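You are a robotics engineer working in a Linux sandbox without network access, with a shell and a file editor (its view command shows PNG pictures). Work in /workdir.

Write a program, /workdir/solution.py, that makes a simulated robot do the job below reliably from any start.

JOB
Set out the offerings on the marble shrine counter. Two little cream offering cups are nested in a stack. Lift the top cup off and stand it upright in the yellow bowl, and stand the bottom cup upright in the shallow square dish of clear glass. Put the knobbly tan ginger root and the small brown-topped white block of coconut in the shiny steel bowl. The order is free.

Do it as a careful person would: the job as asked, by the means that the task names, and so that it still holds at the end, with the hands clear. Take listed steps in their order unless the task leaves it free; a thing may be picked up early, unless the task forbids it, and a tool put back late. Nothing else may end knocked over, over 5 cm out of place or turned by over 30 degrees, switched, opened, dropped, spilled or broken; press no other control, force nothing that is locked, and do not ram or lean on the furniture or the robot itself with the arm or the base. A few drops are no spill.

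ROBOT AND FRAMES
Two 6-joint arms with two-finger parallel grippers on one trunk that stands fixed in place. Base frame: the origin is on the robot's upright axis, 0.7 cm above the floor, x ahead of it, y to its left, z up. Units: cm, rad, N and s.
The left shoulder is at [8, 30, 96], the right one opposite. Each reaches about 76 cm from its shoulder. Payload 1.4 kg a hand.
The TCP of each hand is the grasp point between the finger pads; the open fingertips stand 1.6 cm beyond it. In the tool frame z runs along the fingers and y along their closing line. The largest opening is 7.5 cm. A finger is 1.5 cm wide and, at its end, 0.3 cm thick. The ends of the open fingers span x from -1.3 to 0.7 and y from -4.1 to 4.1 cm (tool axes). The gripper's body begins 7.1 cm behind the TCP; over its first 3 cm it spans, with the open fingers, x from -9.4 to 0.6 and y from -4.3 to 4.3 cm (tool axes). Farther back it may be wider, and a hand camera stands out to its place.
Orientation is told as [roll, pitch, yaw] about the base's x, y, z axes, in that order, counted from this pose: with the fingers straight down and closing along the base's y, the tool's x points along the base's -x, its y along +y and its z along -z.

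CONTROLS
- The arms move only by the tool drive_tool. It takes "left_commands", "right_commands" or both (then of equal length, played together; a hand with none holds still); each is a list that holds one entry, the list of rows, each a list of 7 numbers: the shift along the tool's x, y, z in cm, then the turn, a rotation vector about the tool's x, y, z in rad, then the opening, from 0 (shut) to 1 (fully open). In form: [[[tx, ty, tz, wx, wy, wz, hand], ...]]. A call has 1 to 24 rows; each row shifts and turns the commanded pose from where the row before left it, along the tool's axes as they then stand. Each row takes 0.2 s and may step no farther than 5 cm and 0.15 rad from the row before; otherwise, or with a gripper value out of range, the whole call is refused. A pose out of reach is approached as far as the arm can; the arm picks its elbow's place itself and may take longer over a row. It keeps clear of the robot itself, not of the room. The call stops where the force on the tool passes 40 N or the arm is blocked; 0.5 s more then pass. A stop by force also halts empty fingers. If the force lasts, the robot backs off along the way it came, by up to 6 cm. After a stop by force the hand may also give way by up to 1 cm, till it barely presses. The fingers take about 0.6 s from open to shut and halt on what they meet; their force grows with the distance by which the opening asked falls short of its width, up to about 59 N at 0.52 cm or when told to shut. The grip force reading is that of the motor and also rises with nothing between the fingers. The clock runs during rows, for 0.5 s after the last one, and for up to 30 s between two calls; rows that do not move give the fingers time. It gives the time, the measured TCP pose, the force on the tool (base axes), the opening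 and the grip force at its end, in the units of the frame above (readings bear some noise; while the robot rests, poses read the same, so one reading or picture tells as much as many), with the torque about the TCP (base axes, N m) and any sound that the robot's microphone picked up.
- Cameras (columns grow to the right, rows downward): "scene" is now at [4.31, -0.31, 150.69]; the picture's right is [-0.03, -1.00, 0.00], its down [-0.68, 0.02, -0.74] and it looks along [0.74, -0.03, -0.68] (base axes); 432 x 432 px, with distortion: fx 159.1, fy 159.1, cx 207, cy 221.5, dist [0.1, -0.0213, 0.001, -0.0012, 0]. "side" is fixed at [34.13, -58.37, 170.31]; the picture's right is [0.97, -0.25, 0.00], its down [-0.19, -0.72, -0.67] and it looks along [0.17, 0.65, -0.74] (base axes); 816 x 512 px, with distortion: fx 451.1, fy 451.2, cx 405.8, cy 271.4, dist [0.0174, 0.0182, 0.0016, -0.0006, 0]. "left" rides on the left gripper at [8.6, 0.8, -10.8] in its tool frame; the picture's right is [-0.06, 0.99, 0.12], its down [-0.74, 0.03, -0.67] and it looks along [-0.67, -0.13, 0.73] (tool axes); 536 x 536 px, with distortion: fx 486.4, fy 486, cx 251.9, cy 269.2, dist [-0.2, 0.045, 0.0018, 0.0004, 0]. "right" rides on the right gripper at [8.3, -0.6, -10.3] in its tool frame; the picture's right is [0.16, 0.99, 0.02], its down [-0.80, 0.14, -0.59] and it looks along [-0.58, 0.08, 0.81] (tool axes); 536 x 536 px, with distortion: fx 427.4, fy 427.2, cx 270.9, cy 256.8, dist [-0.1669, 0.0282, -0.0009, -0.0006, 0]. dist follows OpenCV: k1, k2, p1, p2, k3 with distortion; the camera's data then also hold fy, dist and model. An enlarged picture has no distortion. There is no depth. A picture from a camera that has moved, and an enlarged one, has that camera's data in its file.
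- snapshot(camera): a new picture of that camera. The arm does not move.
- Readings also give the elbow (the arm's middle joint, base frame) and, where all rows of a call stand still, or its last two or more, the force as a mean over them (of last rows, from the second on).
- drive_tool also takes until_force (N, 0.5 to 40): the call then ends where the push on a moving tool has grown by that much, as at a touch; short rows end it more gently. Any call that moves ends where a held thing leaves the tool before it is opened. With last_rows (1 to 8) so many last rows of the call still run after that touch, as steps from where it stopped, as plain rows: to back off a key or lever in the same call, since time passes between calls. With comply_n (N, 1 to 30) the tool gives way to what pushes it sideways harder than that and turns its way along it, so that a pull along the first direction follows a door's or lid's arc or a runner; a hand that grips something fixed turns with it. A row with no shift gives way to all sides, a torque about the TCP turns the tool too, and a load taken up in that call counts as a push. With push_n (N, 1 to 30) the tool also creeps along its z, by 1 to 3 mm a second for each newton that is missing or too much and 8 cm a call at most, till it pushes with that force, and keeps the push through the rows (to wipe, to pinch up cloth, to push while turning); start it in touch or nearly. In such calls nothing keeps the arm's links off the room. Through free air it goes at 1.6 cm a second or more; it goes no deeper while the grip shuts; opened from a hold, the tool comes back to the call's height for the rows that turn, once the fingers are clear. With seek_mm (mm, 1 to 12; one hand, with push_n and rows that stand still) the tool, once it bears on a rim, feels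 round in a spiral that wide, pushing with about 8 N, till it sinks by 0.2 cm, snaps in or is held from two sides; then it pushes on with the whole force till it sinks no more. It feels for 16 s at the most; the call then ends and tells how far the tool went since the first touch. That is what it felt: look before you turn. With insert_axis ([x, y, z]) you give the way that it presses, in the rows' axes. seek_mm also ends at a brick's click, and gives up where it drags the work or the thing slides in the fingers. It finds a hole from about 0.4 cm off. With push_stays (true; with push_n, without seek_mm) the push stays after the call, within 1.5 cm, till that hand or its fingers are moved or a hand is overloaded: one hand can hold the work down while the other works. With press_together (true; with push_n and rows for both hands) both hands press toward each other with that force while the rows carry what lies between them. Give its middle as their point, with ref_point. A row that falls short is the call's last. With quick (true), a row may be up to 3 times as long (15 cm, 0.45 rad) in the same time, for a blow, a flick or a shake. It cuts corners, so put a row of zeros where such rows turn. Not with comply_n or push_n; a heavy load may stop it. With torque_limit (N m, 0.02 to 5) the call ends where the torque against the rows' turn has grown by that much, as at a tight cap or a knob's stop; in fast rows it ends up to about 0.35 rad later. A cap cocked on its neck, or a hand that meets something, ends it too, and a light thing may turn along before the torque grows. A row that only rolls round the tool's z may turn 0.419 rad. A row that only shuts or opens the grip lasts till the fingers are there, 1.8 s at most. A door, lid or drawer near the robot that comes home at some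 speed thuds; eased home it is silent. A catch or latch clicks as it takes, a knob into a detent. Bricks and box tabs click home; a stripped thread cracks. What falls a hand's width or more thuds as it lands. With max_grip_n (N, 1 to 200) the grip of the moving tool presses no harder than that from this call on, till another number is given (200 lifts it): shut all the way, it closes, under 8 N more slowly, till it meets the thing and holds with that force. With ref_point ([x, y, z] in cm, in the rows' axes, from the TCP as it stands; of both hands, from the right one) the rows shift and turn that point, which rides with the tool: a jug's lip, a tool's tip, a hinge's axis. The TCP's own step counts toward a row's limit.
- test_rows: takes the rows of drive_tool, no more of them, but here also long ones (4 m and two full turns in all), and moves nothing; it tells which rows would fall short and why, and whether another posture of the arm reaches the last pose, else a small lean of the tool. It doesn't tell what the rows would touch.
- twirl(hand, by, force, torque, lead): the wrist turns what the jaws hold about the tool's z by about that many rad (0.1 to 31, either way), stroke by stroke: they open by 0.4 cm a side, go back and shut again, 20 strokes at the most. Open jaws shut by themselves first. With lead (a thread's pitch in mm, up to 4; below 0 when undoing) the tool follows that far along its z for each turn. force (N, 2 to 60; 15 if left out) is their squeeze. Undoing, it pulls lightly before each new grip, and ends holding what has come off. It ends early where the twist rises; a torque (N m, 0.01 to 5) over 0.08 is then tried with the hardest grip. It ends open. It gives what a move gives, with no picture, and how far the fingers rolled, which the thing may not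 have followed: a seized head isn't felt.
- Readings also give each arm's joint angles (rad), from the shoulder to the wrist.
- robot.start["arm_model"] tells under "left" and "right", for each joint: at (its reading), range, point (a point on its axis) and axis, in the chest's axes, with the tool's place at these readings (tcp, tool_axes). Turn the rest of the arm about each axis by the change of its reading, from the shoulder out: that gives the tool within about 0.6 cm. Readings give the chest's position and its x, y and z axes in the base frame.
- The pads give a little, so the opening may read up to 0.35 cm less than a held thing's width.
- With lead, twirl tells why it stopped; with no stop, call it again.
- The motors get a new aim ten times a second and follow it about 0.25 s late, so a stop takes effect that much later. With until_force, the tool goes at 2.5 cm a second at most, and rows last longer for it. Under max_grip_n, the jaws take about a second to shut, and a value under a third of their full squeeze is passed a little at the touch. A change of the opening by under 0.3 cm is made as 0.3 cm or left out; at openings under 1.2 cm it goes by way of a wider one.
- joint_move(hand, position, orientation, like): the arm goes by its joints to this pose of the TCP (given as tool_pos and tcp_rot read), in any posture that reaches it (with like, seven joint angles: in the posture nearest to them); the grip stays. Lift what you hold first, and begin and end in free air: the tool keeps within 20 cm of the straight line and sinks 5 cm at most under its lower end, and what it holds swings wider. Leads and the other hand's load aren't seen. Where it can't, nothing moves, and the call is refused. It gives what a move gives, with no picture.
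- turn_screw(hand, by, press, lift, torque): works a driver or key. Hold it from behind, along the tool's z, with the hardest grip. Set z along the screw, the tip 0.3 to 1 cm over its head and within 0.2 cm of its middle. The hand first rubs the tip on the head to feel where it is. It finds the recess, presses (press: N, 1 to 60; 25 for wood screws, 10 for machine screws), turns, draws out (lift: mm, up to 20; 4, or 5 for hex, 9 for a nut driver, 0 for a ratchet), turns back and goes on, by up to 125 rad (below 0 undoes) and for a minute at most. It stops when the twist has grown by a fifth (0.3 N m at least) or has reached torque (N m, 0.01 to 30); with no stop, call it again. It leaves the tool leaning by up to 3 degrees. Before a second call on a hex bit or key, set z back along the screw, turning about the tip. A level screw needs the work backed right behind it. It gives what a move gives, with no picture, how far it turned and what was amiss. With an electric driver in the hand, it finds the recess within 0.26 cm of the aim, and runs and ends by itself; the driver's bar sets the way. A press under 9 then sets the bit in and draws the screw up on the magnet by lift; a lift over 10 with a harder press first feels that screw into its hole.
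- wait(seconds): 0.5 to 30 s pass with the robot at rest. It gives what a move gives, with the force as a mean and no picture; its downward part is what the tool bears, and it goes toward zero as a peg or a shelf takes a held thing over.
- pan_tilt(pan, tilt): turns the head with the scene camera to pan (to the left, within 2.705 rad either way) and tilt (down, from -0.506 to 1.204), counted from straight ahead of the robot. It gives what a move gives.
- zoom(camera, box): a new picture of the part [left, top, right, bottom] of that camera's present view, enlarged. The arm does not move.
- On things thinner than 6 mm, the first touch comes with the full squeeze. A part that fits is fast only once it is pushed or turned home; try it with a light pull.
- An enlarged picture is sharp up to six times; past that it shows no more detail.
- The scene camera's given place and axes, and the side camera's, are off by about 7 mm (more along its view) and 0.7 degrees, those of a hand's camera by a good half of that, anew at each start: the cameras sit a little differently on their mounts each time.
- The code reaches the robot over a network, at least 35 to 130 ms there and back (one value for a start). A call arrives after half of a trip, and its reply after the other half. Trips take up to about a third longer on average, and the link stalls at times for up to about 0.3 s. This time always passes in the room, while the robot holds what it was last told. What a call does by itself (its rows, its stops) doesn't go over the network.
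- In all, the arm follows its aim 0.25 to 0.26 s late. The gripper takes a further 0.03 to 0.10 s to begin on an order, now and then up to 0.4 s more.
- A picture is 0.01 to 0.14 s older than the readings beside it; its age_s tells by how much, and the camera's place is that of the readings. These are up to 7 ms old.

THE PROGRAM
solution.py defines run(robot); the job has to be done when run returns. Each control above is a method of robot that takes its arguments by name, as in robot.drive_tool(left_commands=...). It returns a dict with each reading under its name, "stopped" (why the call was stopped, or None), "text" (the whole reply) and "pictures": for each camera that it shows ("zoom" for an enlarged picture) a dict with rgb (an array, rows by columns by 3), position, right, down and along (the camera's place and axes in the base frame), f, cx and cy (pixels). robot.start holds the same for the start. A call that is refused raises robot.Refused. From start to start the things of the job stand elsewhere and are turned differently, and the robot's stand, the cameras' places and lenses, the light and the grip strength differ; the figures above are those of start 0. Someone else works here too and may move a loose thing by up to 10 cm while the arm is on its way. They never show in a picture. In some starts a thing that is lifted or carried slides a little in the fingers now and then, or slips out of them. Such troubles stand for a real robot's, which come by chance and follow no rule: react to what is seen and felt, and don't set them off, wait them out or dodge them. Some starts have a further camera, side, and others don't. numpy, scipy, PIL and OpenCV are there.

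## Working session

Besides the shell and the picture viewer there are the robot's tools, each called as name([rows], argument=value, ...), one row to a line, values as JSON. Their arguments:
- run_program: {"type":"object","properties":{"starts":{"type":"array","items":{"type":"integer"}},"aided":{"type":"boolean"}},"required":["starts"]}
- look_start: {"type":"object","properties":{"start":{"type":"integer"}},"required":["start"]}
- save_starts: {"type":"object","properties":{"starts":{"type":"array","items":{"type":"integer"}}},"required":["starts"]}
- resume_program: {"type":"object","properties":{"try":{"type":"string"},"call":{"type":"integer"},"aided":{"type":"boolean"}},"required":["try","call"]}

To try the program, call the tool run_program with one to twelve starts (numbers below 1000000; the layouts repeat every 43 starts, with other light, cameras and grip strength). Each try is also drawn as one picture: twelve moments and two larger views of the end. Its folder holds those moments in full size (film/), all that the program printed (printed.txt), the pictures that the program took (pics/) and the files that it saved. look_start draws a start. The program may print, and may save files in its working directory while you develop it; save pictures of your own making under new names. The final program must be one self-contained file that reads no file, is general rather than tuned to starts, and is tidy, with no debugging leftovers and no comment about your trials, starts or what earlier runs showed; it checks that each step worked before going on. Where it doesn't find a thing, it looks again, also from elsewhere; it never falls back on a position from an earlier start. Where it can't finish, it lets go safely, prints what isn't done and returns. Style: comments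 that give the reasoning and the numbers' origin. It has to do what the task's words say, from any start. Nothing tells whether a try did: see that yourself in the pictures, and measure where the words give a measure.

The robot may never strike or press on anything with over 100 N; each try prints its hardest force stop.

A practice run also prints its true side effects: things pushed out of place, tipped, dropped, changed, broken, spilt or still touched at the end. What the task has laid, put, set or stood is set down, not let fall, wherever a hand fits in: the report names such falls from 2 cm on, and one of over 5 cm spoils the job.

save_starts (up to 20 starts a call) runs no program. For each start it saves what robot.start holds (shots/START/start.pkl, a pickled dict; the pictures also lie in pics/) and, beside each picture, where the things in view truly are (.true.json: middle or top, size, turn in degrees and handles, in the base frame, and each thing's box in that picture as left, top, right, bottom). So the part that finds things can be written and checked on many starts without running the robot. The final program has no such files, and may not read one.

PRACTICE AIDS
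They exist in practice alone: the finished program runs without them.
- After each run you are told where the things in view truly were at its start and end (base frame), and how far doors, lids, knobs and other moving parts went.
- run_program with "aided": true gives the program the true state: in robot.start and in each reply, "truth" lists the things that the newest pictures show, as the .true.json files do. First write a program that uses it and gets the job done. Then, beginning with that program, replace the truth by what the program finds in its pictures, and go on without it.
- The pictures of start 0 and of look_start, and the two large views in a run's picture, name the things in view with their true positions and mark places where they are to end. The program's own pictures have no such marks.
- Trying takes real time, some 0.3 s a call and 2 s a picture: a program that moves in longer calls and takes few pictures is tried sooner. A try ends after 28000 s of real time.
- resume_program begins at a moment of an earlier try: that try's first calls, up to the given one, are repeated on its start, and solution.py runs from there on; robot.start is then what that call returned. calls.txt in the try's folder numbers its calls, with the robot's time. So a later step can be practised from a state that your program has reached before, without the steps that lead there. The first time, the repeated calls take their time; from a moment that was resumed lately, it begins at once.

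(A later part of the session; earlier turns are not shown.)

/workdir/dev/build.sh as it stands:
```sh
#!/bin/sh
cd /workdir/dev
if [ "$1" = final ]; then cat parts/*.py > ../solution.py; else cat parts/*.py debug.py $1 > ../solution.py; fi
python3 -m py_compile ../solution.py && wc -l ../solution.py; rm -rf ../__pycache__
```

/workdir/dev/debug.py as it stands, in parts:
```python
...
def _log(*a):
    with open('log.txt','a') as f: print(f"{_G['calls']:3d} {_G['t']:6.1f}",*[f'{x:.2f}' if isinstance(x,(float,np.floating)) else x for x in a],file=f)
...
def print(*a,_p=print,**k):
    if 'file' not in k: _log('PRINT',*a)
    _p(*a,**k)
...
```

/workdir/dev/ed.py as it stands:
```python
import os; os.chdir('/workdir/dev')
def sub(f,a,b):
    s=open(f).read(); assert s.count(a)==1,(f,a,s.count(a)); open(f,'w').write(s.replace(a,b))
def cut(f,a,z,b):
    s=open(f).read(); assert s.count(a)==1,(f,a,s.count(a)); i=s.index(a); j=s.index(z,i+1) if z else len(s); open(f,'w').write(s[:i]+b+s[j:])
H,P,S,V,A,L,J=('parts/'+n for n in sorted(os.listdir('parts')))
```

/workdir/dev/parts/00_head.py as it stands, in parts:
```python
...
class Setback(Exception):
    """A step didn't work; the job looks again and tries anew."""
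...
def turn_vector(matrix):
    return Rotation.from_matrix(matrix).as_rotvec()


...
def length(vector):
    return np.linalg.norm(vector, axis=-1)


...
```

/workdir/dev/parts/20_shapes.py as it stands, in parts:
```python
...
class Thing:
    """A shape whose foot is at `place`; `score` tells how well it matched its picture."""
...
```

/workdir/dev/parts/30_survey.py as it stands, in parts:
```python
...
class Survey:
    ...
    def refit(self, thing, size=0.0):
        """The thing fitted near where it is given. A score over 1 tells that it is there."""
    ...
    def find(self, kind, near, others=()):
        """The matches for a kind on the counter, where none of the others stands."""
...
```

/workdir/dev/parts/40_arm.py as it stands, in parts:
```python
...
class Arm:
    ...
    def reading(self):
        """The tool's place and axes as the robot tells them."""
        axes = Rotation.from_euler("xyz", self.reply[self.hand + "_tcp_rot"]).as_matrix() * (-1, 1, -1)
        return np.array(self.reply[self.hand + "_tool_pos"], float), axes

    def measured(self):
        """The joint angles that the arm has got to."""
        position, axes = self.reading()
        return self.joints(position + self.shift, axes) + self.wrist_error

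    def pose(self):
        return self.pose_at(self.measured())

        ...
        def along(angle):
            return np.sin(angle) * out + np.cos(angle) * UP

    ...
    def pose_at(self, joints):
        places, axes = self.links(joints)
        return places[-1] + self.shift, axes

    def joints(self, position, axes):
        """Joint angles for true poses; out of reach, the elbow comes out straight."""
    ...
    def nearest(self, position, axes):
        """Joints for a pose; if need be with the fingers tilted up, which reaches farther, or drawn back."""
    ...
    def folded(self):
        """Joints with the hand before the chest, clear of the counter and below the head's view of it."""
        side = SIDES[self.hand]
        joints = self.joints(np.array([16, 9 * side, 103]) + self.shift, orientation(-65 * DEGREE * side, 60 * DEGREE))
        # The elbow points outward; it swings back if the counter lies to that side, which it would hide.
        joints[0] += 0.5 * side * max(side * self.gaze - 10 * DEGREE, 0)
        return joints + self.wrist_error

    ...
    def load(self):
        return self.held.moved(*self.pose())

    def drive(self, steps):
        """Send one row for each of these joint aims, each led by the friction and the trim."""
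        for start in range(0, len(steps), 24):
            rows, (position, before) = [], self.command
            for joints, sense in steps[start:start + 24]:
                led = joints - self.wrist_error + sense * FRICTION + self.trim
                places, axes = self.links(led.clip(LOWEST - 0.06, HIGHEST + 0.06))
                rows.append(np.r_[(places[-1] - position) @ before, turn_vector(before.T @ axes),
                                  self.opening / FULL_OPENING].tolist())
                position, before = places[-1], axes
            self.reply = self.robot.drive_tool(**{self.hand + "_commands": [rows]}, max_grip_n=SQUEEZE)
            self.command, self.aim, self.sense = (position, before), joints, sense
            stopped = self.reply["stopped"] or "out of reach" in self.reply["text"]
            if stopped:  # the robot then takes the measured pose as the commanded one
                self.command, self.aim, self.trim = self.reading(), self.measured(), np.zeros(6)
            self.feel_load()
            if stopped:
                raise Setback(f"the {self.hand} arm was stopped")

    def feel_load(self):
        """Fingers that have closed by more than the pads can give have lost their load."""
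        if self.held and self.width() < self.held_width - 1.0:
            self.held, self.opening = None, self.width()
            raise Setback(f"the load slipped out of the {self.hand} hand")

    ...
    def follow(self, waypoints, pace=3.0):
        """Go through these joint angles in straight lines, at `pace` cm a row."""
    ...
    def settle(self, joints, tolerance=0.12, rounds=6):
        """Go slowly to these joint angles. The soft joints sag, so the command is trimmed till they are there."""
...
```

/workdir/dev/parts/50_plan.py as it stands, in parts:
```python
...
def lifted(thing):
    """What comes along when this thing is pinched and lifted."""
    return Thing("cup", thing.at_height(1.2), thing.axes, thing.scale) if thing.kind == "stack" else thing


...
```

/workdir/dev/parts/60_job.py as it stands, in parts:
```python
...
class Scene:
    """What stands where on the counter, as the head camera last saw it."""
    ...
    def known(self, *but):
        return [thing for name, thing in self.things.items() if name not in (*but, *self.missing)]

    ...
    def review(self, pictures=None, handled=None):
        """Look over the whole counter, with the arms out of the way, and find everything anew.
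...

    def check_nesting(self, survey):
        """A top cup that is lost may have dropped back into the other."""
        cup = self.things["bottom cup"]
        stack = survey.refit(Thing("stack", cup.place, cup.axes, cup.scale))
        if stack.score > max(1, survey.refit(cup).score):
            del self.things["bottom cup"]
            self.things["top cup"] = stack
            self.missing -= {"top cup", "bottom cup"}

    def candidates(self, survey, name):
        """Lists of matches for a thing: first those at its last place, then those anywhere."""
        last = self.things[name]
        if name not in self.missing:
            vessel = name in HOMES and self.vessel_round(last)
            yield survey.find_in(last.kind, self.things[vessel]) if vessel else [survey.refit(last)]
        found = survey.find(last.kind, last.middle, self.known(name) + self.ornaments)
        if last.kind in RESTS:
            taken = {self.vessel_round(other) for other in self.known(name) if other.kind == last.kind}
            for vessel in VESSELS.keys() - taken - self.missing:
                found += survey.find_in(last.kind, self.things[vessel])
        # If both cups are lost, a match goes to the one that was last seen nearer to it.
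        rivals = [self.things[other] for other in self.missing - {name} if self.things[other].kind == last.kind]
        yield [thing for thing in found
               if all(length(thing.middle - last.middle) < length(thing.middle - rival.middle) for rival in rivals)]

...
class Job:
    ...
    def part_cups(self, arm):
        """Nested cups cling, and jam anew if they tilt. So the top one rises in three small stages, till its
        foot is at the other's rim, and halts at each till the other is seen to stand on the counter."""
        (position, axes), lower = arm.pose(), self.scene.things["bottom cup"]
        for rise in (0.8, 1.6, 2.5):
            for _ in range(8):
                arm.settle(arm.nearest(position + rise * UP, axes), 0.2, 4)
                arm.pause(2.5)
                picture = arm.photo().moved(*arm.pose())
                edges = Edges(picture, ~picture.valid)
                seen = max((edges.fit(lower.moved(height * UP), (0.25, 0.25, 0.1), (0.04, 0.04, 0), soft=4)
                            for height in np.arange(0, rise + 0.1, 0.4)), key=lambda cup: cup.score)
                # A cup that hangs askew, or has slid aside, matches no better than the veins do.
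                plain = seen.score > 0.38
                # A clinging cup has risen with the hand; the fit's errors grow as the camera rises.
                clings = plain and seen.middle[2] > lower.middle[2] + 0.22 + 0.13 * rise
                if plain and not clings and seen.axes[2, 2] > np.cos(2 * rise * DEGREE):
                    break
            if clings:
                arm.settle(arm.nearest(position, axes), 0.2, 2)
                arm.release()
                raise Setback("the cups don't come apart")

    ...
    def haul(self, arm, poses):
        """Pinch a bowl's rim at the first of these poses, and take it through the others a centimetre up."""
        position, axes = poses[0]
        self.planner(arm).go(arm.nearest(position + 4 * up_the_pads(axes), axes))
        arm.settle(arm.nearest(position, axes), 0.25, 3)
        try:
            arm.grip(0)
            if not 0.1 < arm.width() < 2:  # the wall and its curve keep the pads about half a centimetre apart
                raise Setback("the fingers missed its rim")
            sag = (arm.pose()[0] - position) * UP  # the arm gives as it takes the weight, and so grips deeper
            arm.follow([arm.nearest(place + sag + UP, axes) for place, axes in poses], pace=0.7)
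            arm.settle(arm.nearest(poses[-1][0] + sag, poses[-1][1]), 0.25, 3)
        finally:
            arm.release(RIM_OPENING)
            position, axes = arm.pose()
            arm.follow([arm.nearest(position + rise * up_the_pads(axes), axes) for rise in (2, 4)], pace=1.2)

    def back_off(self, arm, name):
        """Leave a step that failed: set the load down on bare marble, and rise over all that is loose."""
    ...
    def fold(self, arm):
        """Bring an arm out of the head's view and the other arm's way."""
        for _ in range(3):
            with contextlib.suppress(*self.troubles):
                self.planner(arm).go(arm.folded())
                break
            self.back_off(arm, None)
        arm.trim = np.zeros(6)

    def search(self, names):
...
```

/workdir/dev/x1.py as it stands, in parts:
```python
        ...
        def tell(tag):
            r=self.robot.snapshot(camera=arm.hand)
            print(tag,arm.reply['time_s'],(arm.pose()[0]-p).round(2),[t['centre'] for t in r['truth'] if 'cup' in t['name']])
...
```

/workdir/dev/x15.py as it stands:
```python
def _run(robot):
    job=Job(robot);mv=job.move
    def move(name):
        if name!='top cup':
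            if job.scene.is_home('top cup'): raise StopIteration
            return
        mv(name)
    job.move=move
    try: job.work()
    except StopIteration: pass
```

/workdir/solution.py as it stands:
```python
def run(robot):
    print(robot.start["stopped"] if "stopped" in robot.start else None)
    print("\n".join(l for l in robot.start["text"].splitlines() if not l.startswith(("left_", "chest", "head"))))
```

resume_program(try="083_start312", call=26)

```text
start 312: the program ran to its end; ended at 65 s after 0 calls; force stops 0; side effects: yellow dish is still touched; picture: runs/086_start312/film.png
truly, at the start (base frame, cm): offering cup middle [62.1, 1.3, 98.3], turned 176.0 degrees; yellow dish middle [73.9, -6.5, 98.4], turned -37.0 degrees; offering cup middle [62.1, 1.3, 97.1], turned 176.0 degrees; glass ashtray middle [63.5, -27.3, 96.6], turned -23.0 degrees; fresh ginger root middle [66.7, 35.8, 96.4], turned 118.0 degrees; weighing bowl middle [68.9, 14.9, 98.1], turned 90.0 degrees; dried coconut piece middle [61.2, 43.9, 96.1], turned 61.0 degrees; pagoda ornament middle [75.0, -47.0, 114.1], turned -141.0 degrees; incense bowl middle [70.9, 56.4, 99.9], turned -154.0 degrees; pagoda ornament middle [80.7, -23.2, 110.7], turned -174.0 degrees; pagoda ornament middle [82.4, 35.9, 106.9], turned -161.0 degrees
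truly, at the end (base frame, cm): offering cup middle [62.1, 1.3, 98.3], turned 176.0 degrees; yellow dish middle [70.6, -7.7, 98.5], turned -40.0 degrees; offering cup middle [62.1, 1.3, 97.1], turned 176.0 degrees; glass ashtray middle [63.5, -27.3, 96.6], turned -23.0 degrees; fresh ginger root middle [66.7, 35.8, 96.4], turned 118.0 degrees; weighing bowl middle [68.9, 14.9, 98.1], turned 90.0 degrees; dried coconut piece middle [61.2, 43.9, 96.1], turned 61.0 degrees; pagoda ornament middle [80.7, -23.2, 110.7], turned -174.0 degrees; pagoda ornament middle [82.4, 35.9, 106.9], turned -161.0 degrees; pagoda ornament middle [75.0, -47.0, 114.1], turned -141.0 degrees
None
time_s: 65.2
right_tool_pos: [66.73, -3.9, 101.73]
right_tcp_rot: [-0.805, -0.974, 1.506]
right_ft_force: [1.4, 0.1, 0.4]
right_mean force: [1.52, 0.7, 0.34]
right_wrist_torque: [0.04, -0.06, -0.02]
right_width: 0.78
right_finger_force: 4.3
right_joint angles: [0.389, 0.761, 0.0, 1.065, 0.155, 1.37, -0.541]
right_elbow: [24.71, -22.33, 115.11]
right hand out of reach, approached as far as the arm can: row 1 (row 1: the arm can't take that pose from this posture; short by 0.0 cm and 0.052 rad)
right joints allow a turn about the tool's z of: [2.618, -1.396]
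```

resume_program(try="083_start312", call=25)

```text
start 312: the program ran to its end; ended at 63 s after 0 calls; force stops 0; side effects: yellow dish is still touched; picture: runs/087_start312/film.png
truly, at the start (base frame, cm): offering cup middle [62.1, 1.3, 98.3], turned 176.0 degrees; yellow dish middle [73.9, -6.5, 98.4], turned -37.0 degrees; offering cup middle [62.1, 1.3, 97.1], turned 176.0 degrees; glass ashtray middle [63.5, -27.3, 96.6], turned -23.0 degrees; fresh ginger root middle [66.7, 35.8, 96.4], turned 118.0 degrees; weighing bowl middle [68.9, 14.9, 98.1], turned 90.0 degrees; dried coconut piece middle [61.2, 43.9, 96.1], turned 61.0 degrees; pagoda ornament middle [75.0, -47.0, 114.1], turned -141.0 degrees; incense bowl middle [70.9, 56.4, 99.9], turned -154.0 degrees; pagoda ornament middle [80.7, -23.2, 110.7], turned -174.0 degrees; pagoda ornament middle [82.4, 35.9, 106.9], turned -161.0 degrees
truly, at the end (base frame, cm): offering cup middle [62.1, 1.3, 98.3], turned 176.0 degrees; yellow dish middle [70.5, -7.7, 98.6], turned -38.0 degrees; offering cup middle [62.1, 1.3, 97.1], turned 176.0 degrees; glass ashtray middle [63.5, -27.3, 96.6], turned -23.0 degrees; fresh ginger root middle [66.7, 35.8, 96.4], turned 118.0 degrees; weighing bowl middle [68.9, 14.9, 98.1], turned 90.0 degrees; dried coconut piece middle [61.2, 43.9, 96.1], turned 61.0 degrees; pagoda ornament middle [80.7, -23.2, 110.7], turned -174.0 degrees; pagoda ornament middle [82.4, 35.9, 106.9], turned -161.0 degrees; pagoda ornament middle [75.0, -47.0, 114.1], turned -141.0 degrees
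None
time_s: 63.1
right_tool_pos: [66.71, -3.97, 101.59]
right_tcp_rot: [-0.796, -0.974, 1.499]
right_ft_force: [-5.7, -2.5, 0.1]
right_mean force: [-4.95, -1.7, 0.24]
right_wrist_torque: [-0.07, -0.1, -0.05]
right_width: 0.66
right_finger_force: 48.6
right_joint angles: [0.387, 0.761, 0.0, 1.065, 0.159, 1.368, -0.539]
right_elbow: [24.71, -22.33, 115.11]
right joints allow a turn about the tool's z of: [2.618, -1.396]
```

resume_program(try="083_start312", call=27)

```text
start 312: the program ran to its end; ended at 66 s after 0 calls; force stops 0; side effects: yellow dish is still touched; picture: runs/088_start312/film.png
truly, at the start (base frame, cm): offering cup middle [62.1, 1.3, 98.3], turned 176.0 degrees; yellow dish middle [73.9, -6.5, 98.4], turned -37.0 degrees; offering cup middle [62.1, 1.3, 97.1], turned 176.0 degrees; glass ashtray middle [63.5, -27.3, 96.6], turned -23.0 degrees; fresh ginger root middle [66.7, 35.8, 96.4], turned 118.0 degrees; weighing bowl middle [68.9, 14.9, 98.1], turned 90.0 degrees; dried coconut piece middle [61.2, 43.9, 96.1], turned 61.0 degrees; pagoda ornament middle [75.0, -47.0, 114.1], turned -141.0 degrees; incense bowl middle [70.9, 56.4, 99.9], turned -154.0 degrees; pagoda ornament middle [80.7, -23.2, 110.7], turned -174.0 degrees; pagoda ornament middle [82.4, 35.9, 106.9], turned -161.0 degrees
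truly, at the end (base frame, cm): offering cup middle [62.1, 1.3, 98.3], turned 176.0 degrees; yellow dish middle [70.2, -7.6, 98.8], turned -41.0 degrees; offering cup middle [62.1, 1.3, 97.1], turned 176.0 degrees; glass ashtray middle [63.5, -27.3, 96.6], turned -23.0 degrees; fresh ginger root middle [66.7, 35.8, 96.4], turned 118.0 degrees; weighing bowl middle [68.9, 14.9, 98.1], turned 90.0 degrees; dried coconut piece middle [61.2, 43.9, 96.1], turned 61.0 degrees; pagoda ornament middle [80.7, -23.2, 110.7], turned -174.0 degrees; pagoda ornament middle [82.4, 35.9, 106.9], turned -161.0 degrees; pagoda ornament middle [75.0, -47.0, 114.1], turned -141.0 degrees
None
time_s: 66.2
right_tool_pos: [66.95, -3.86, 100.51]
right_tcp_rot: [-0.85, -0.984, 1.545]
right_ft_force: [3.3, 0.4, 1.2]
right_wrist_torque: [-0.02, -0.06, -0.03]
right_width: 1.09
right_finger_force: 1.1
right_joint angles: [0.389, 0.759, 0.0, 1.136, 0.058, 1.368, -0.543]
right_elbow: [24.7, -22.3, 115.1]
right joints allow a turn about the tool's z of: [2.618, -1.396]
```

resume_program(try="082_start300", call=106)

```text
start 300: the program ran to its end; ended at 160 s after 0 calls; force stops 0; side effects: offering cup is still touched; picture: runs/089_start300/film.png
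truly, at the start (base frame, cm): offering cup middle [57.0, 7.0, 98.0], turned -176.0 degrees; yellow dish middle [75.4, 1.0, 98.1], turned -87.0 degrees; offering cup middle [57.0, 7.0, 96.9], turned -176.0 degrees; glass ashtray middle [58.1, -22.0, 96.3], turned -134.0 degrees; fresh ginger root middle [61.1, 41.8, 96.2], turned 95.0 degrees; weighing bowl middle [59.7, 25.9, 97.8], turned 121.0 degrees; dried coconut piece middle [52.3, 40.4, 95.9], turned -170.0 degrees; pagoda ornament middle [72.9, -14.8, 110.1], turned -129.0 degrees; pagoda ornament middle [78.0, -45.3, 113.9], turned 174.0 degrees; pagoda ornament middle [71.5, 41.9, 107.2], turned 173.0 degrees; incense bowl middle [57.2, 64.6, 99.6], turned -178.0 degrees
truly, at the end (base frame, cm): offering cup middle [71.5, 2.2, 101.4], turned 171.0 degrees; yellow dish middle [72.5, 1.6, 98.1], turned -96.0 degrees; offering cup middle [57.0, 7.0, 96.9], turned -175.0 degrees; glass ashtray middle [58.1, -22.0, 96.3], turned -134.0 degrees; fresh ginger root middle [61.1, 41.8, 96.2], turned 95.0 degrees; weighing bowl middle [59.7, 25.9, 97.8], turned 121.0 degrees; dried coconut piece middle [52.3, 40.4, 95.9], turned -170.0 degrees; pagoda ornament middle [72.9, -14.8, 110.1], turned -129.0 degrees; pagoda ornament middle [71.5, 41.9, 107.2], turned 173.0 degrees
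None
time_s: 159.5
right_tool_pos: [15.89, -8.98, 103.12]
right_tcp_rot: [-0.005, -1.047, 1.143]
right_ft_force: [2.3, -0.1, 3.2]
right_mean force: [1.51, -0.1, 2.13]
right_wrist_torque: [-0.06, 0.02, 0.05]
right_width: 7.49
right_finger_force: 0.1
right_joint angles: [1.124, -0.948, 0.0, 2.454, 0.588, 1.559, -0.009]
right_elbow: [-2.41, -47.5, 111.42]
left joints allow a turn about the tool's z of: [1.92, -0.349]
```

resume_program(try="082_start300", call=107)

```text
start 300: the program ran to its end; ended at 161 s after 0 calls; force stops 0; side effects: offering cup tipped; offering cup was let fall 4 cm into its place; picture: runs/090_start300/film.png
truly, at the start (base frame, cm): offering cup middle [57.0, 7.0, 98.0], turned -176.0 degrees; yellow dish middle [75.4, 1.0, 98.1], turned -87.0 degrees; offering cup middle [57.0, 7.0, 96.9], turned -176.0 degrees; glass ashtray middle [58.1, -22.0, 96.3], turned -134.0 degrees; fresh ginger root middle [61.1, 41.8, 96.2], turned 95.0 degrees; weighing bowl middle [59.7, 25.9, 97.8], turned 121.0 degrees; dried coconut piece middle [52.3, 40.4, 95.9], turned -170.0 degrees; pagoda ornament middle [72.9, -14.8, 110.1], turned -129.0 degrees; pagoda ornament middle [78.0, -45.3, 113.9], turned 174.0 degrees; pagoda ornament middle [71.5, 41.9, 107.2], turned 173.0 degrees; incense bowl middle [57.2, 64.6, 99.6], turned -178.0 degrees
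truly, at the end (base frame, cm): offering cup middle [72.3, 0.5, 97.7], turned 180.0 degrees; yellow dish middle [72.5, 1.5, 98.1], turned -96.0 degrees; offering cup middle [57.0, 7.0, 96.9], turned -175.0 degrees; glass ashtray middle [58.1, -22.0, 96.3], turned -134.0 degrees; fresh ginger root middle [61.1, 41.8, 96.2], turned 95.0 degrees; weighing bowl middle [59.7, 25.9, 97.8], turned 121.0 degrees; dried coconut piece middle [52.3, 40.4, 95.9], turned -170.0 degrees; pagoda ornament middle [72.9, -14.8, 110.1], turned -129.0 degrees; pagoda ornament middle [71.5, 41.9, 107.2], turned 173.0 degrees
None
time_s: 161.0
right_tool_pos: [15.89, -8.98, 103.12]
right_tcp_rot: [-0.005, -1.047, 1.143]
right_ft_force: [2.2, -0.1, 3.2]
right_mean force: [1.54, -0.14, 2.12]
right_wrist_torque: [-0.06, 0.02, 0.05]
right_width: 7.49
right_finger_force: 0.1
right_joint angles: [1.124, -0.948, 0.0, 2.454, 0.588, 1.559, -0.009]
right_elbow: [-2.41, -47.5, 111.42]
left joints allow a turn about the tool's z of: [1.92, -0.349]
```

```bash
cd /workdir/runs; for d in 081_*; do echo "== $d"; grep -E "HAUL|haul|settle|landing|STOP|transfer" $d/log.txt | awk '/HAUL/{n=0} {n++} /HAUL|landing|transfer/{print;next} /settle/&&n<14{print}' | cut -c1-190 | head -16; done
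```

```text
== 081_start128
 14   39.9 HAUL left yellow step [-2.7  1.8 -0.1] rolls [41, 35, 29] ([75.4, 1.0, 98.1], -87, 0) reach 75.96
 16   44.7   settle [-0.14  0.05 -0.09] trim [0 0 0 0 0 0] F [-11.0, 4.8, -1.9]
 25   52.3   settle [ 0.1  -0.07 -0.06] trim [0 0 0 0 0 0] F [7.3, -3.0, 1.4]
 49   70.4 transfer left stack reach 54 12.49 grasp 0.24 yaw -24 tilt 68 4.70 0.2s
 49   70.4 transfer right stack reach 61 17.98 grasp 0.27 yaw 36 tilt 70 4.70 0.2s
 49   70.4 transfer left cup reach 49 19.53 grasp 7.74 yaw 24 tilt 68 4.70 1.3s
 49   70.4 transfer left stack reach 54 0.51 grasp 0.00 yaw -24 tilt 42 4.70 0.3s
 52   78.7 transfer left stack reach 54 13.82 grasp 0.21 yaw -24 tilt 66 4.70 0.2s
 77  106.1   landing 16.75 yaw -38 tilt 73 fall 2.00 total 2.13 0.0s
 81  111.6   landing 15.35 yaw -38 tilt 73 fall 2.00 total 2.13 0.0s
== 081_start171
 14   38.5 HAUL left yellow step [-3.22  1.44 -0.1 ] rolls [41, 35, 29] ([75.4, 1.0, 98.1], -87, 0) reach 75.79
 16   43.5   settle [-0.07  0.18  0.24] trim [0 0 0 0 0 0] F [-9.4, 5.1, -1.0]
 25   50.9   settle [ 0.18 -0.06  0.18] trim [0 0 0 0 0 0] F [-0.4, -0.1, 0.2]
 51   69.5 transfer left stack reach 54 14.88 grasp 0.21 yaw -24 tilt 66 4.70 0.3s
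 51   69.5 transfer right stack reach 61 12.75 grasp 0.27 yaw 36 tilt 70 4.70 0.2s
 51   69.5 transfer left cup reach 49 22.12 grasp 7.71 yaw -17 tilt 66 4.70 1.4s
 51   69.5 transfer left stack reach 54 0.19 grasp 0.00 yaw -24 tilt 40 4.70 0.0s
 54   77.7 transfer right stack reach 61 14.00 grasp 0.24 yaw 36 tilt 68 4.70 0.2s
 81  108.4   landing 15.40 yaw 25 tilt 71 fall 2.20 total 2.27 0.0s
 85  113.3   landing 15.36 yaw 25 tilt 71 fall 2.00 total 2.07 0.0s
== 081_start214
 14   38.2 HAUL left yellow step [-3.15  1.01 -0.16] rolls [47, 35, 29] ([75.4, 1.0, 98.1], -87, 0) reach 75.91
 17   44.2   settle [-0.02 -0.1   0.16] trim [ 0  3  6 -6 -6  4] F [-6.0, 3.2, 1.7]
 35   56.1   settle [ 0.1  -0.07  0.6 ] trim [  1   1  16  40  -2 -10] F [8.6, -3.5, 2.3]
 66   87.0 HAUL right yellow step [ 2.19 -0.46  0.05] rolls [-29, -29, -35] ([70.9, 1.3, 98.1], -91, 0) reach 72.51
 69   93.1   settle [-0.09  0.02  0.09] trim [-1  8 -6  5  5 -6] F [-5.0, -2.4, -0.5]
 78  100.3   settle [ 0.19  0.   -0.22] trim [-1  8 -6  5  5 -6] F [12.0, 6.6, 2.7]
102  119.0 transfer left stack reach 54 19.70 grasp 0.27 yaw -25 tilt 70 4.70 0.2s
102  119.0 transfer right stack reach 61 17.35 grasp 0.21 yaw 36 tilt 66 4.70 0.1s
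102  119.0 transfer left cup reach 48 27.05 grasp 7.77 yaw -18 tilt 70 4.70 1.0s
102  119.0 transfer left stack reach 54 0.18 grasp 0.00 yaw -25 tilt 42 4.70 0.0s
105  127.0 transfer right stack reach 60 17.31 grasp 0.21 yaw 36 tilt 66 4.70 0.1s
128  153.4   landing 21.50 yaw 24 tilt 76 fall 3.00 total 3.19 0.0s
132  158.4   landing 20.85 yaw 24 tilt 76 fall 3.00 total 3.19 0.0s
== 081_start257
 14   44.4 HAUL left yellow step [-3.54  1.45 -0.14] rolls [41, 29, 23] ([75.4, 1.0, 98.1], -87, 0) reach 75.86
 17   50.0   settle [ 0.03 -0.06 -0.05] trim [  3  17 -20   0 -10   4] F [-8.9, 3.6, -1.5]
 35   62.4   settle [ 0.16 -0.14  0.35] trim [ -1   1  13  34   1 -21] F [-7.1, 3.3, -0.3]
 64   92.0 HAUL left yellow step [3.09 0.02 0.08] rolls [23, 29, 35] ([70.4, 2.3, 98.1], -81, 0) reach 70.90
 67   97.9   settle [0.01 0.03 0.19] trim [-1  9 -3 -9 -1  2] F [-4.4, 0.7, -1.1]
 85  108.8   settle [-0.13  0.02  0.01] trim [  0  -7 -10   1   2   7] F [13.1, -4.1, 1.1]
108  130.0 transfer left stack reach 53 11.94 grasp 0.24 yaw -24 tilt 68 4.70 0.2s
108  130.0 transfer right stack reach 61 18.63 grasp 0.28 yaw 33 tilt 70 4.70 0.2s
108  130.0 transfer left cup reach 48 18.89 grasp 7.77 yaw -16 tilt 70 4.70 1.2s
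108  130.0 transfer left stack reach 53 0.18 grasp 0.00 yaw -24 tilt 42 4.70 0.0s
111  138.3 transfer left stack reach 53 12.46 grasp 0.27 yaw -24 tilt 70 4.70 0.2s
135  165.6   landing 14.84 yaw -22 tilt 76 fall 2.20 total 2.33 0.0s
139  170.9   landing 15.85 yaw -38 tilt 76 fall 2.20 total 2.33 0.0s
143  176.3   landing 15.87 yaw -37 tilt 76 fall 2.20 total 2.33 0.0s
== 081_start42
 14   36.9 HAUL left yellow step [-2.9  1.9 -0.1] rolls [41, 35, 29] ([75.4, 1.0, 98.1], -87, 0) reach 75.80
 17   42.8   settle [-0.03 -0.05 -0.11] trim [ 1 -2 13 -4 -3  7] F [-13.0, 4.7, -2.0]
 26   50.7   settle [ 0.15 -0.2   0.08] trim [ 1 -2 13 -4 -3  7] F [7.9, -3.5, 2.4]
 50   69.1 transfer left stack reach 53 11.53 grasp 0.24 yaw -23 tilt 68 4.70 0.2s
 50   69.1 transfer right stack reach 62 16.82 grasp 0.21 yaw 38 tilt 66 4.70 0.2s
 50   69.1 transfer left cup reach 47 18.61 grasp 7.74 yaw -15 tilt 68 4.70 1.4s
 50   69.1 transfer left stack reach 53 0.16 grasp 0.00 yaw -23 tilt 42 4.70 0.0s
 53   77.2 transfer left stack reach 52 11.79 grasp 0.24 yaw -23 tilt 68 4.70 0.2s
 75  102.6   landing 14.68 yaw -37 tilt 74 fall 2.20 total 2.33 0.0s
 79  107.6   landing 15.45 yaw -37 tilt 74 fall 2.20 total 2.33 0.0s
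 83  112.3   landing 15.64 yaw -37 tilt 74 fall 2.20 total 2.33 0.0s
== 081_start63
  9   10.5 transfer left stack reach 59 19.94 grasp 0.29 yaw -19 tilt 70 4.70 0.1s
  9   10.5 transfer right stack reach 61 14.77 grasp 0.21 yaw 30 tilt 66 4.70 0.2s
  9   10.5 transfer right cup reach 56 21.96 grasp 7.71 yaw 24 tilt 66 4.70 1.4s
  9   10.5 transfer left stack reach 59 37.95 grasp 0.08 yaw -27 tilt 56 4.70 0.1s
 12   39.6 transfer right stack reach 61 11.55 grasp 0.24 yaw 30 tilt 68 4.70 0.2s
 16   45.6   settle [-0.05  0.09 -0.08] trim [  2   4   9 -12  -1  -4] F [0.2, 0.2, 2.0]
 24   51.6   settle [0.12 0.12 0.1 ] trim [ -1 -10  -8 -30   2  -3] F [4.9, 2.3, 0.0]
 35   62.7 transfer left stack reach 60 19.95 grasp 0.30 yaw -15 tilt 70 4.70 0.1s
 35   62.7 transfer right stack reach 62 11.40 grasp 0.24 yaw 30 tilt 68 4.70 0.2s
 35   62.7 transfer right cup reach 57 18.35 grasp 7.74 yaw 26 tilt 68 4.70 1.3s
 35   62.7 transfer left stack reach 60 37.72 grasp 0.04 yaw -27 tilt 52 4.70 0.1s
 38   70.9 transfer right stack reach 61 11.56 grasp 0.24 yaw 30 tilt 68 4.70 0.2s
 58   94.4   landing 12.26 yaw 22 tilt 68 fall 1.80 total 1.80 0.0s
 62   98.9   landing 14.63 yaw 21 tilt 71 fall 2.40 total 2.47 0.0s
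== 081_start66
  9   10.6 transfer left stack reach 59 17.55 grasp 0.24 yaw -29 tilt 68 4.70 0.2s
  9   10.6 transfer right stack reach 59 10.85 grasp 0.21 yaw 29 tilt 66 4.70 0.2s
  9   10.6 transfer right cup reach 60 17.75 grasp 7.71 yaw 35 tilt 66 4.70 1.2s
  9   10.6 transfer left stack reach 59 35.84 grasp 0.03 yaw -29 tilt 50 4.70 0.2s
 12   36.7 transfer right stack reach 59 11.97 grasp 0.24 yaw 29 tilt 68 4.70 0.2s
 16   43.1   settle [ 0.04  0.02 -0.04] trim [-1  9  1 -9  0 -3] F [5.0, 2.7, 2.9]
 22   48.3   settle [ 0.11 -0.04 -0.05] trim [ -1   3  -7 -18  -1   0] F [2.6, 1.6, 0.8]
 26   53.4   settle [ 0.06  0.15 -0.18] trim [  1  -3  -9 -10  -4   1] F [-4.5, -2.5, -4.2]
 30   58.6   settle [0.03 0.03 0.06] trim [  0  -9 -12  -4  -4   2] F [-0.4, -0.8, -3.4]
 34   63.7   landing 12.42 yaw 22 tilt 71 fall 1.80 total 1.87 0.0s
 38   68.5   landing 12.54 yaw 22 tilt 71 fall 1.80 total 1.87 0.0s
 40   71.1   settle [-0.02  0.03 -0.04] trim [ -4   6 -13  -3   4  -1] F [-1.0, 0.6, 0.1]
 41   72.2   settle [ 0.05 -0.09  0.17] trim [ -4   6 -13  -3   4  -1] F [-3.1, -0.4, 0.5]
== 081_start85
 14   36.1 HAUL left yellow step [-3.06  1.01 -0.11] rolls [47, 35, 35] ([75.4, 1.0, 98.1], -87, 0) reach 76.11
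 16   41.6   settle [-0.1   0.19  0.13] trim [0 0 0 0 0 0] F [-9.4, 4.5, -1.0]
 28   51.0   settle [ 0.07 -0.03 -0.02] trim [-5  2 -7 12  2 -5] F [0.2, 1.5, -0.3]
 54   70.3 transfer left stack reach 54 17.06 grasp 0.18 yaw -24 tilt 64 4.70 0.2s
 54   70.3 transfer right stack reach 61 18.42 grasp 0.24 yaw 36 tilt 68 4.70 0.2s
 54   70.3 transfer left cup reach 49 24.67 grasp 7.74 yaw -17 tilt 68 4.70 1.2s
 54   70.3 transfer left stack reach 54 0.18 grasp 0.00 yaw -24 tilt 42 4.70 0.0s
 57   78.2 transfer left stack reach 54 18.64 grasp 0.27 yaw -24 tilt 70 4.70 0.2s
 84  108.3   landing 26.36 yaw -38 tilt 76 fall 3.60 total 3.73 0.0s
 88  113.8   landing 20.01 yaw -38 tilt 73 fall 3.00 total 3.06 0.1s
 92  118.7   landing 20.15 yaw -39 tilt 73 fall 3.00 total 3.06 0.1s
```

```bash
cd /workdir/dev; cat parts/*.py > /tmp/sol.py; cd /tmp; python3 - <<'EOF'
import sol, pickle, glob, numpy as np, re
from sol import *
np.set_printoptions(precision=3,suppress=True)
class A(Arm):
    def __init__(s,h): s.base=np.array([6.0,30*SIDES[h],96.]); s.shift=np.zeros(3)
P=[];Rr=[]
for f in sorted(glob.glob('/workdir/runs/0[678]*/joints.pkl')):
    try: J=pickle.load(open(f,'rb'))
    except Exception: continue
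    for h,n,aim,sense,trim,meas in J:
        if aim[1]<-0.8 and abs(aim[0])>0.6 and aim[2]>2.3:
            a=A(h); p,R=a.pose_at(aim+sense*FRICTION+trim); q,S=a.pose_at(meas)
            P.append(length(p-q)); Rr.append(length(turn_vector(R.T@S)))
            if P[-1]>0.7 or Rr[-1]>0.03: print(f,h,q-p,Rr[-1])
print(len(P),np.percentile(P,[50,90,99,100]),np.percentile(Rr,[50,90,99,100]))
EOF
cd /workdir/runs; for d in 07[89]_* 08[01]_*; do [ -f $d/log.txt ] && echo $d $(grep "truth" $d/log.txt | grep -o "yell [0-9.,-]* y[0-9-]*" | uniq | tr '\n' '|'); done; grep -n "def find\b" -A28 ../dev/parts/30_survey.py; grep -n "def refit" -A14 ../dev/parts/30_survey.py
```

```text
/workdir/runs/080_start194/joints.pkl left [-0.092  0.151 -0.872] 0.01405580653168757
/workdir/runs/081_start257/joints.pkl left [-0.048 -0.601  0.88 ] 0.015257210706227266
/workdir/runs/081_start257/joints.pkl left [-0.245 -0.403  0.877] 0.014541172306478323
/workdir/runs/081_start42/joints.pkl left [ 0.306 -0.182  0.632] 0.016773576378540433
428 [0.266 0.548 0.691 1.067] [0.01  0.016 0.02  0.023]
078_start128 yell 75.4,1.0 y-87|yell 72.6,2.0 y-89|yell 72.4,2.4 y-92|
078_start171 yell 75.4,1.0 y-87|yell 72.2,1.3 y-95|yell 72.2,1.0 y-92|
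078_start214 yell 75.4,1.0 y-87|yell 72.1,1.8 y-95|
078_start257 yell 75.4,1.0 y-87|yell 71.4,1.9 y-90|
078_start42 yell 75.4,1.0 y-87|yell 71.1,8.2 y-76|
078_start63 yell 73.0,-3.4 y106|yell 69.7,-4.0 y104|yell 70.5,-4.0 y99|
078_start66 yell 73.5,-3.8 y17|yell 70.3,-5.7 y20|
078_start85 yell 75.4,1.0 y-87|yell 72.0,1.9 y-94|
079_start128 yell 75.4,1.0 y-87|yell 71.7,1.7 y-86|
079_start171 yell 75.4,1.0 y-87|yell 19.0,11.2 y-81|
079_start194 yell 69.3,-14.7 y91|
079_start214 yell 75.4,1.0 y-87|yell 72.4,1.7 y-82|
079_start257 yell 75.4,1.0 y-87|yell 67.6,-5.1 y-88|
079_start42 yell 75.4,1.0 y-87|yell 76.1,0.7 y-92|
079_start66 yell 73.5,-3.8 y17|yell 70.6,-5.0 y15|
079_start85 yell 75.4,1.0 y-87|yell 18.9,11.2 y-80|
080_start128 yell 75.4,1.0 y-87|yell 71.8,1.9 y-92|
080_start171 yell 75.4,1.0 y-87|
080_start194 yell 69.3,-14.7 y91|
080_start214 yell 75.4,1.0 y-87|yell 72.3,2.0 y-94|
080_start257 yell 75.4,1.0 y-87|yell 71.4,1.6 y-93|
080_start42 yell 75.4,1.0 y-87|yell 71.6,1.9 y-93|
080_start66 yell 73.5,-3.8 y17|yell 70.6,-5.7 y15|
080_start85 yell 75.4,1.0 y-87|yell 72.1,2.2 y-95|
081_start128 yell 75.4,1.0 y-87|yell 72.4,1.6 y-91|yell 72.4,1.6 y-92|
081_start171 yell 75.4,1.0 y-87|yell 72.2,1.4 y-91|yell 72.3,1.4 y-91|
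081_start214 yell 75.4,1.0 y-87|yell 70.9,1.3 y-91|yell 73.3,0.5 y-94|
081_start257 yell 75.4,1.0 y-87|yell 70.4,2.3 y-81|yell 73.1,2.6 y-79|
081_start42 yell 75.4,1.0 y-87|yell 72.1,1.9 y-87|
081_start63 yell 73.0,-3.4 y106|
081_start66 yell 73.5,-3.8 y17|
081_start85 yell 75.4,1.0 y-87|yell 72.6,1.8 y-93|yell 72.7,1.8 y-93|
140:    def find(self, kind, near, others=()):
141-        """The matches for a kind on the counter, where none of the others stands."""
142-        def free(places):
143-            gaps = [length((places - other.middle) * LEVEL) - other.shape.wall[0, 0] for other in others]
144-            in_reach = np.abs(places @ self.counter.leftward) < SPAN
145-            return self.counter.covers(places) & in_reach & np.all(np.array(gaps) > 1.3, 0)
146-
147-        # What shows within the rim of another thing isn't on the counter.
148-        part = self.without(np.any([hull_mask(self.view, other.rim()) for other in others], 0))
149-        return part.matches(kind, RESTS.get(kind, [(0, 0)]), np.array([*near[:2], self.counter.z]), free)
150-
151-    def find_in(self, kind, vessel):
152-        """The matches for a kind on the floor of a vessel, whose near wall hides a part of them."""
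153-        shape = vessel.shape
154-        rim = vessel.rim(shape.top[-2, 0])
155-        near_wall = vessel.mask(self.view) & ~hull_mask(self.view, np.vstack([rim, rim + 5 * UP]))
156-        rests = [*RESTS[kind], (0, 45)]  # here it may also lean on the wall
157-        # Against yellow, colour rules out chance matches, so a piece of a cup's rim is proof enough.
158-        part = self.without(near_wall, 0.15 if vessel.kind == "yellow" else 0.4)
159-        return part.matches(kind, rests, vessel.at_height(shape.floor),
160-                            lambda places: shape.radii(vessel.inward(places)) < shape.top[1, 0])
161-
162-    def ornaments(self, things):
163-        """The pagodas and the censer: coloured or dark patches, whose nearest point is their foot.
164-
165-        Even where the picture cuts them off they cover 30 square cm, which is twice what a food does.
166-        """
167-        known = grow(covered(self.view, things), 4) | self.hidden
168-        known |= self.ground @ self.counter.inward < self.counter.front
120:    def refit(self, thing, size=0.0):
121-        """The thing fitted near where it is given. A score over 1 tells that it is there."""
122-        yaw = 0.3 if thing.kind in FOODS or not thing.upright else 0.05 * thing.shape.square
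123-        thing = self.edges.fit(thing, twist=(0, 0, yaw), size=size)
124-        # A short stretch of outline matches by chance more easily than a long one.
125-        shown = sample(self.edges.field(0), self.view.project(thing.outline(self.view.position)[0]))[:, 2].sum()
126-        thing.score *= self.colour_fit(thing) * shown / (shown + 20) / LOOKS[thing.kind][2]
127-        return thing
128-
129-    def matches(self, kind, rests, near, allowed):
130-        return [self.refit(guess, 0.025) for rest in rests
131-                for guess in self.guesses(kind, rest, near, allowed) if self.colour_fit(guess) > 0.5]
132-
133-    def without(self, mask, least=0.4):
134-        """This survey with a further part of it counted as hidden."""
```

```bash
cd /workdir/dev; cat > /tmp/e.py <<'EOF'
from ed import *
sub(A, """            if stopped:  # the robot then takes the measured pose as the commanded one
                self.command, self.aim, self.trim = self.reading(), self.measured(), np.zeros(6)
            self.feel_load()
            if stopped:
                raise Setback(f"the {self.hand} arm was stopped")
""", """            if stopped:  # the robot then goes on from about where the arm has got to
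                self.take_stock()
            self.feel_load()
            if stopped:
                raise Setback(f"the {self.hand} arm was stopped")

    def take_stock(self):
        \"\"\"Take the measured pose for the commanded one, which the robot doesn't tell.\"\"\"
        self.command, self.aim, self.trim = self.reading(), self.measured(), np.zeros(6)

    def rest(self):
        \"\"\"Drop the trim. Folded, the arm keeps within 0.7 cm and 0.03 rad of its command, so a wider gap
        means that track of the command was lost, as at a stop with the hand pressing on something.\"\"\"
        (position, axes), self.trim = self.reading(), np.zeros(6)
        if length(position - self.command[0]) > 0.7 or length(turn_vector(axes.T @ self.command[1])) > 0.03:
            self.take_stock()
""")
sub(J, """            self.back_off(arm, None)
        arm.trim = np.zeros(6)
""", """            self.back_off(arm, None)
        arm.rest()
""")
sub(J, """            arm.follow([arm.nearest(place + sag + UP, axes) for place, axes in poses], pace=0.7)
            arm.settle(arm.nearest(poses[-1][0] + sag, poses[-1][1]), 0.25, 3)
""", """            arm.follow([arm.nearest(place + sag + UP, axes) for place, axes in poses], pace=0.7)
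            # Untrimmed, for a hand that presses the bowl down would jerk it as the fingers open.
            arm.follow([arm.nearest(poses[-1][0] + sag, poses[-1][1])], pace=0.7)
""")
sub(J, """            if clings:
                arm.settle""", """            if clings or arm.pose()[0][2] < position[2] + rise - 0.6:  # a hand that lags so far proves nothing
                arm.settle""")
cut(J, "    def check_nesting(self, survey):", "    def candidates(", '''    def check_nesting(self, survey):
        """A top cup that is lost may have dropped back into the other, or have taken it along."""
        def fitted(kind, thing):
            return survey.refit(Thing(kind, thing.place, thing.axes, thing.scale))

        cup = self.things["bottom cup"]
        stacks = [fitted("stack", cup)]
        if max(stacks[0].score, fitted("cup", cup).score) < 1:
            stacks = survey.find("stack", cup.middle, self.known("bottom cup") + self.ornaments)
        stacks = [stack for stack in stacks if stack.score > max(1, fitted("cup", stack).score)]
        if stacks:
            del self.things["bottom cup"]
            self.things["top cup"] = max(stacks, key=lambda stack: stack.score)
            self.missing -= {"top cup", "bottom cup"}

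''')
EOF
PYTHONPATH=. python3 /tmp/e.py; sed -n '/def check_nesting/,/def candidates/p' parts/60_job.py; cat parts/30_survey.py | sed -n 60,135p
```

```text
    def check_nesting(self, survey):
        """A top cup that is lost may have dropped back into the other, or have taken it along."""
        def fitted(kind, thing):
            return survey.refit(Thing(kind, thing.place, thing.axes, thing.scale))

        cup = self.things["bottom cup"]
        stacks = [fitted("stack", cup)]
        if max(stacks[0].score, fitted("cup", cup).score) < 1:
            stacks = survey.find("stack", cup.middle, self.known("bottom cup") + self.ornaments)
        stacks = [stack for stack in stacks if stack.score > max(1, fitted("cup", stack).score)]
        if stacks:
            del self.things["bottom cup"]
            self.things["top cup"] = max(stacks, key=lambda stack: stack.score)
            self.missing -= {"top cup", "bottom cup"}

    def candidates(self, survey, name):
        self.top = counter.covers(self.ground, 0.5) & ~self.hidden
        self.colours = colours(self.view.rgb, self.top)
        self.edges = Edges(self.view, self.hidden)
        # A thing that has left its place is where the view differs from the first one.
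        self.changed = ~self.hidden
        if first:
            change = np.log((self.view.rgb + 20) / (first.view.rgb + 20))
            change = (change - np.median(change[self.top], 0)) * ~self.hidden[..., None]
            self.changed = length(blur(change, 3)) > 0.12  # 7 % in each colour, well over the grain

    def response(self, thing, anchor):
        """How well the thing's outline matches with the point `anchor` moved to every second pixel."""
        points, tangents = thing.outline(self.view.position)
        if thing.upright:  # its top rings alone, for they look alike all over the counter
            top = thing.inward(points)[:, 2] > 0.9 * thing.shape.height
            points, tangents, field = points[top], tangents[top], self.edges.field(2.0)
        else:  # sharp edges alone, for its straight flanks would match any broad streak
            field = self.edges.field(1.5) - 0.8 * self.edges.field(5.0)
        uv = self.view.project(points)
        u, v = unit(self.view.project(points + 0.01 * tangents) - uv).T
        uv = np.round((uv - self.view.project(anchor)) / 2).astype(int)
        half = np.abs(uv).max()
        kernel = np.zeros((2 * half + 1, 2 * half + 1, 2), np.float32)
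        kernel[uv[:, 1] + half, uv[:, 0] + half] = np.column_stack([v * v - u * u, -2 * u * v]) / (len(u) + 40)
        return sum(cv2.filter2D(field[::2, ::2, i], -1, kernel[..., i], borderType=cv2.BORDER_CONSTANT)
                   for i in (0, 1))

    def guesses(self, kind, rest, near, allowed):
        """A few likely poses for a thing that rests so, on the level of the spot `near`."""
        if kind in FOODS:
            yaws, scales = np.arange(0, 360 if kind == "ginger" or any(rest) else 180, 45), [1.0]
        elif kind == "glass":  # its faint double rim matches only at nearly the right turn and size
            yaws, scales = np.arange(0, 90, 4.5), [0.9, 0.95, 1.0, 1.05]
        else:
            yaws, scales = np.arange(0, 360, 12 if rest[1] else 360), [1.0]
        models = [Thing.resting(kind, near, yaw * DEGREE, rest, scale) for yaw in yaws for scale in scales]
        anchor = models[0].middle if kind in FOODS or any(rest) else models[0].at_height(SHAPES[kind].height)
        shifts = self.view.on_level(self.view.pixels()[::2, ::2], anchor[2]) - anchor
        likely = self.changed[::2, ::2] | (length(shifts) < 3)
        possible = allowed(near + shifts) & grow(likely, 8)
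        if kind in FOODS:  # a small warm patch on a plain ground
            warm = np.float32((self.colours["warm"] & ~self.hidden)[::2, ::2] & likely)
            return [model.moved(shifts[peak]) for peak in peaks((blur(warm, 4) - 1.5 * blur(warm, 11)) * possible)
                    for model in models]
        # A lying cup half matches itself at other headings, so each quarter of them gets its own say.
        found = []
        for group in np.array_split(models, 4 if rest[1] else 1):
            best, which = -1.0, 0
            for index, model in enumerate(group):
                response = self.response(model, anchor)
                best, which = np.maximum(best, response), np.where(response > best, index, which)
            found += [group[which[peak]].moved(shifts[peak]) for peak in peaks(best * possible)]
        return found

    def colour_fit(self, thing):
        """1 if enough of the thing's area has its colour, and less in proportion."""
        area = thing.mask(self.view) & ~self.hidden
        colour, share, _ = LOOKS["cup" if thing.kind == "coconut" and not thing.upright else thing.kind]
        return min(1.0, np.count_nonzero(self.colours[colour] & area) / max(np.count_nonzero(area), 1) / share)

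    def refit(self, thing, size=0.0):
        """The thing fitted near where it is given. A score over 1 tells that it is there."""
        yaw = 0.3 if thing.kind in FOODS or not thing.upright else 0.05 * thing.shape.square
        thing = self.edges.fit(thing, twist=(0, 0, yaw), size=size)
        # A short stretch of outline matches by chance more easily than a long one.
        shown = sample(self.edges.field(0), self.view.project(thing.outline(self.view.position)[0]))[:, 2].sum()
        thing.score *= self.colour_fit(thing) * shown / (shown + 20) / LOOKS[thing.kind][2]
        return thing

    def matches(self, kind, rests, near, allowed):
        return [self.refit(guess, 0.025) for rest in rests
                for guess in self.guesses(kind, rest, near, allowed) if self.colour_fit(guess) > 0.5]

    def without(self, mask, least=0.4):
        """This survey with a further part of it counted as hidden."""
        part = copy.copy(self)
```

save_starts(starts=[312])

```text
shots/312: start.pkl, pics/000_scene.true.json, pics/000_right.true.json, pics/000_left.true.json, pics/000_side.true.json
```

```bash
cd /workdir/dev; cat parts/*.py > /tmp/sol.py; cd /tmp; cat > /tmp/tn.py <<'EOF'
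import sol, pickle, json, numpy as np
from sol import *
from PIL import Image
D='/workdir/runs/083_start312/pics/'
def pic(n):
    d=json.load(open(D+n+'.json')); d['rgb']=np.array(Image.open(D+n+'.png').convert('RGB')); return d
class R:
    start=pickle.load(open('/workdir/shots/312/start.pkl','rb'))
    q=[f'{i:03d}_zoom' for i in [*range(6,12),*range(312,318)]]
    def snapshot(s,camera): return {'pictures':{'scene':pic('005_scene')}}
    def zoom(s,**k): return {'pictures':{'zoom':pic(s.q.pop(0))}}
r=R(); arms=[Arm(r,h) for h in SIDES]
for a in arms: a.aim=a.folded()
s=Scene(r,arms); st=s.things['top cup']
s.things['bottom cup']=Thing('cup',st.place,st.axes,st.scale); s.things['top cup']=lifted(st); s.missing.add('bottom cup')
s.review(handled='top cup')
for n,t in s.things.items(): print(n,t.kind,t.place.round(1),round(t.score,2),n in s.missing)
EOF
python3 /tmp/tn.py
```

```text
yellow yellow [77.8 -5.  93.9] 1.64 False
steel steel [69.3 15.5 93.9] 1.43 False
glass glass [ 64.1 -26.5  93.9] 1.29 False
ginger ginger [67.4 36.6 93.9] 1.57 False
coconut coconut [61.7 44.7 93.9] 1.28 False
top cup stack [ 57.6 -38.7  93.9] 1.29 False
```

```bash
cd /workdir/dev; cat >> debug.py <<'EOF'
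_ts=Arm.take_stock
def _take_stock(s):
    _log('STOCK',s.hand,s.reading()[0]-s.command[0],[l[:160] for l in s.reply['text'].splitlines() if 'reach' in l]);_ts(s)
Arm.take_stock=_take_stock
EOF
sh build.sh x15.py
```

```text
2015 ../solution.py
```

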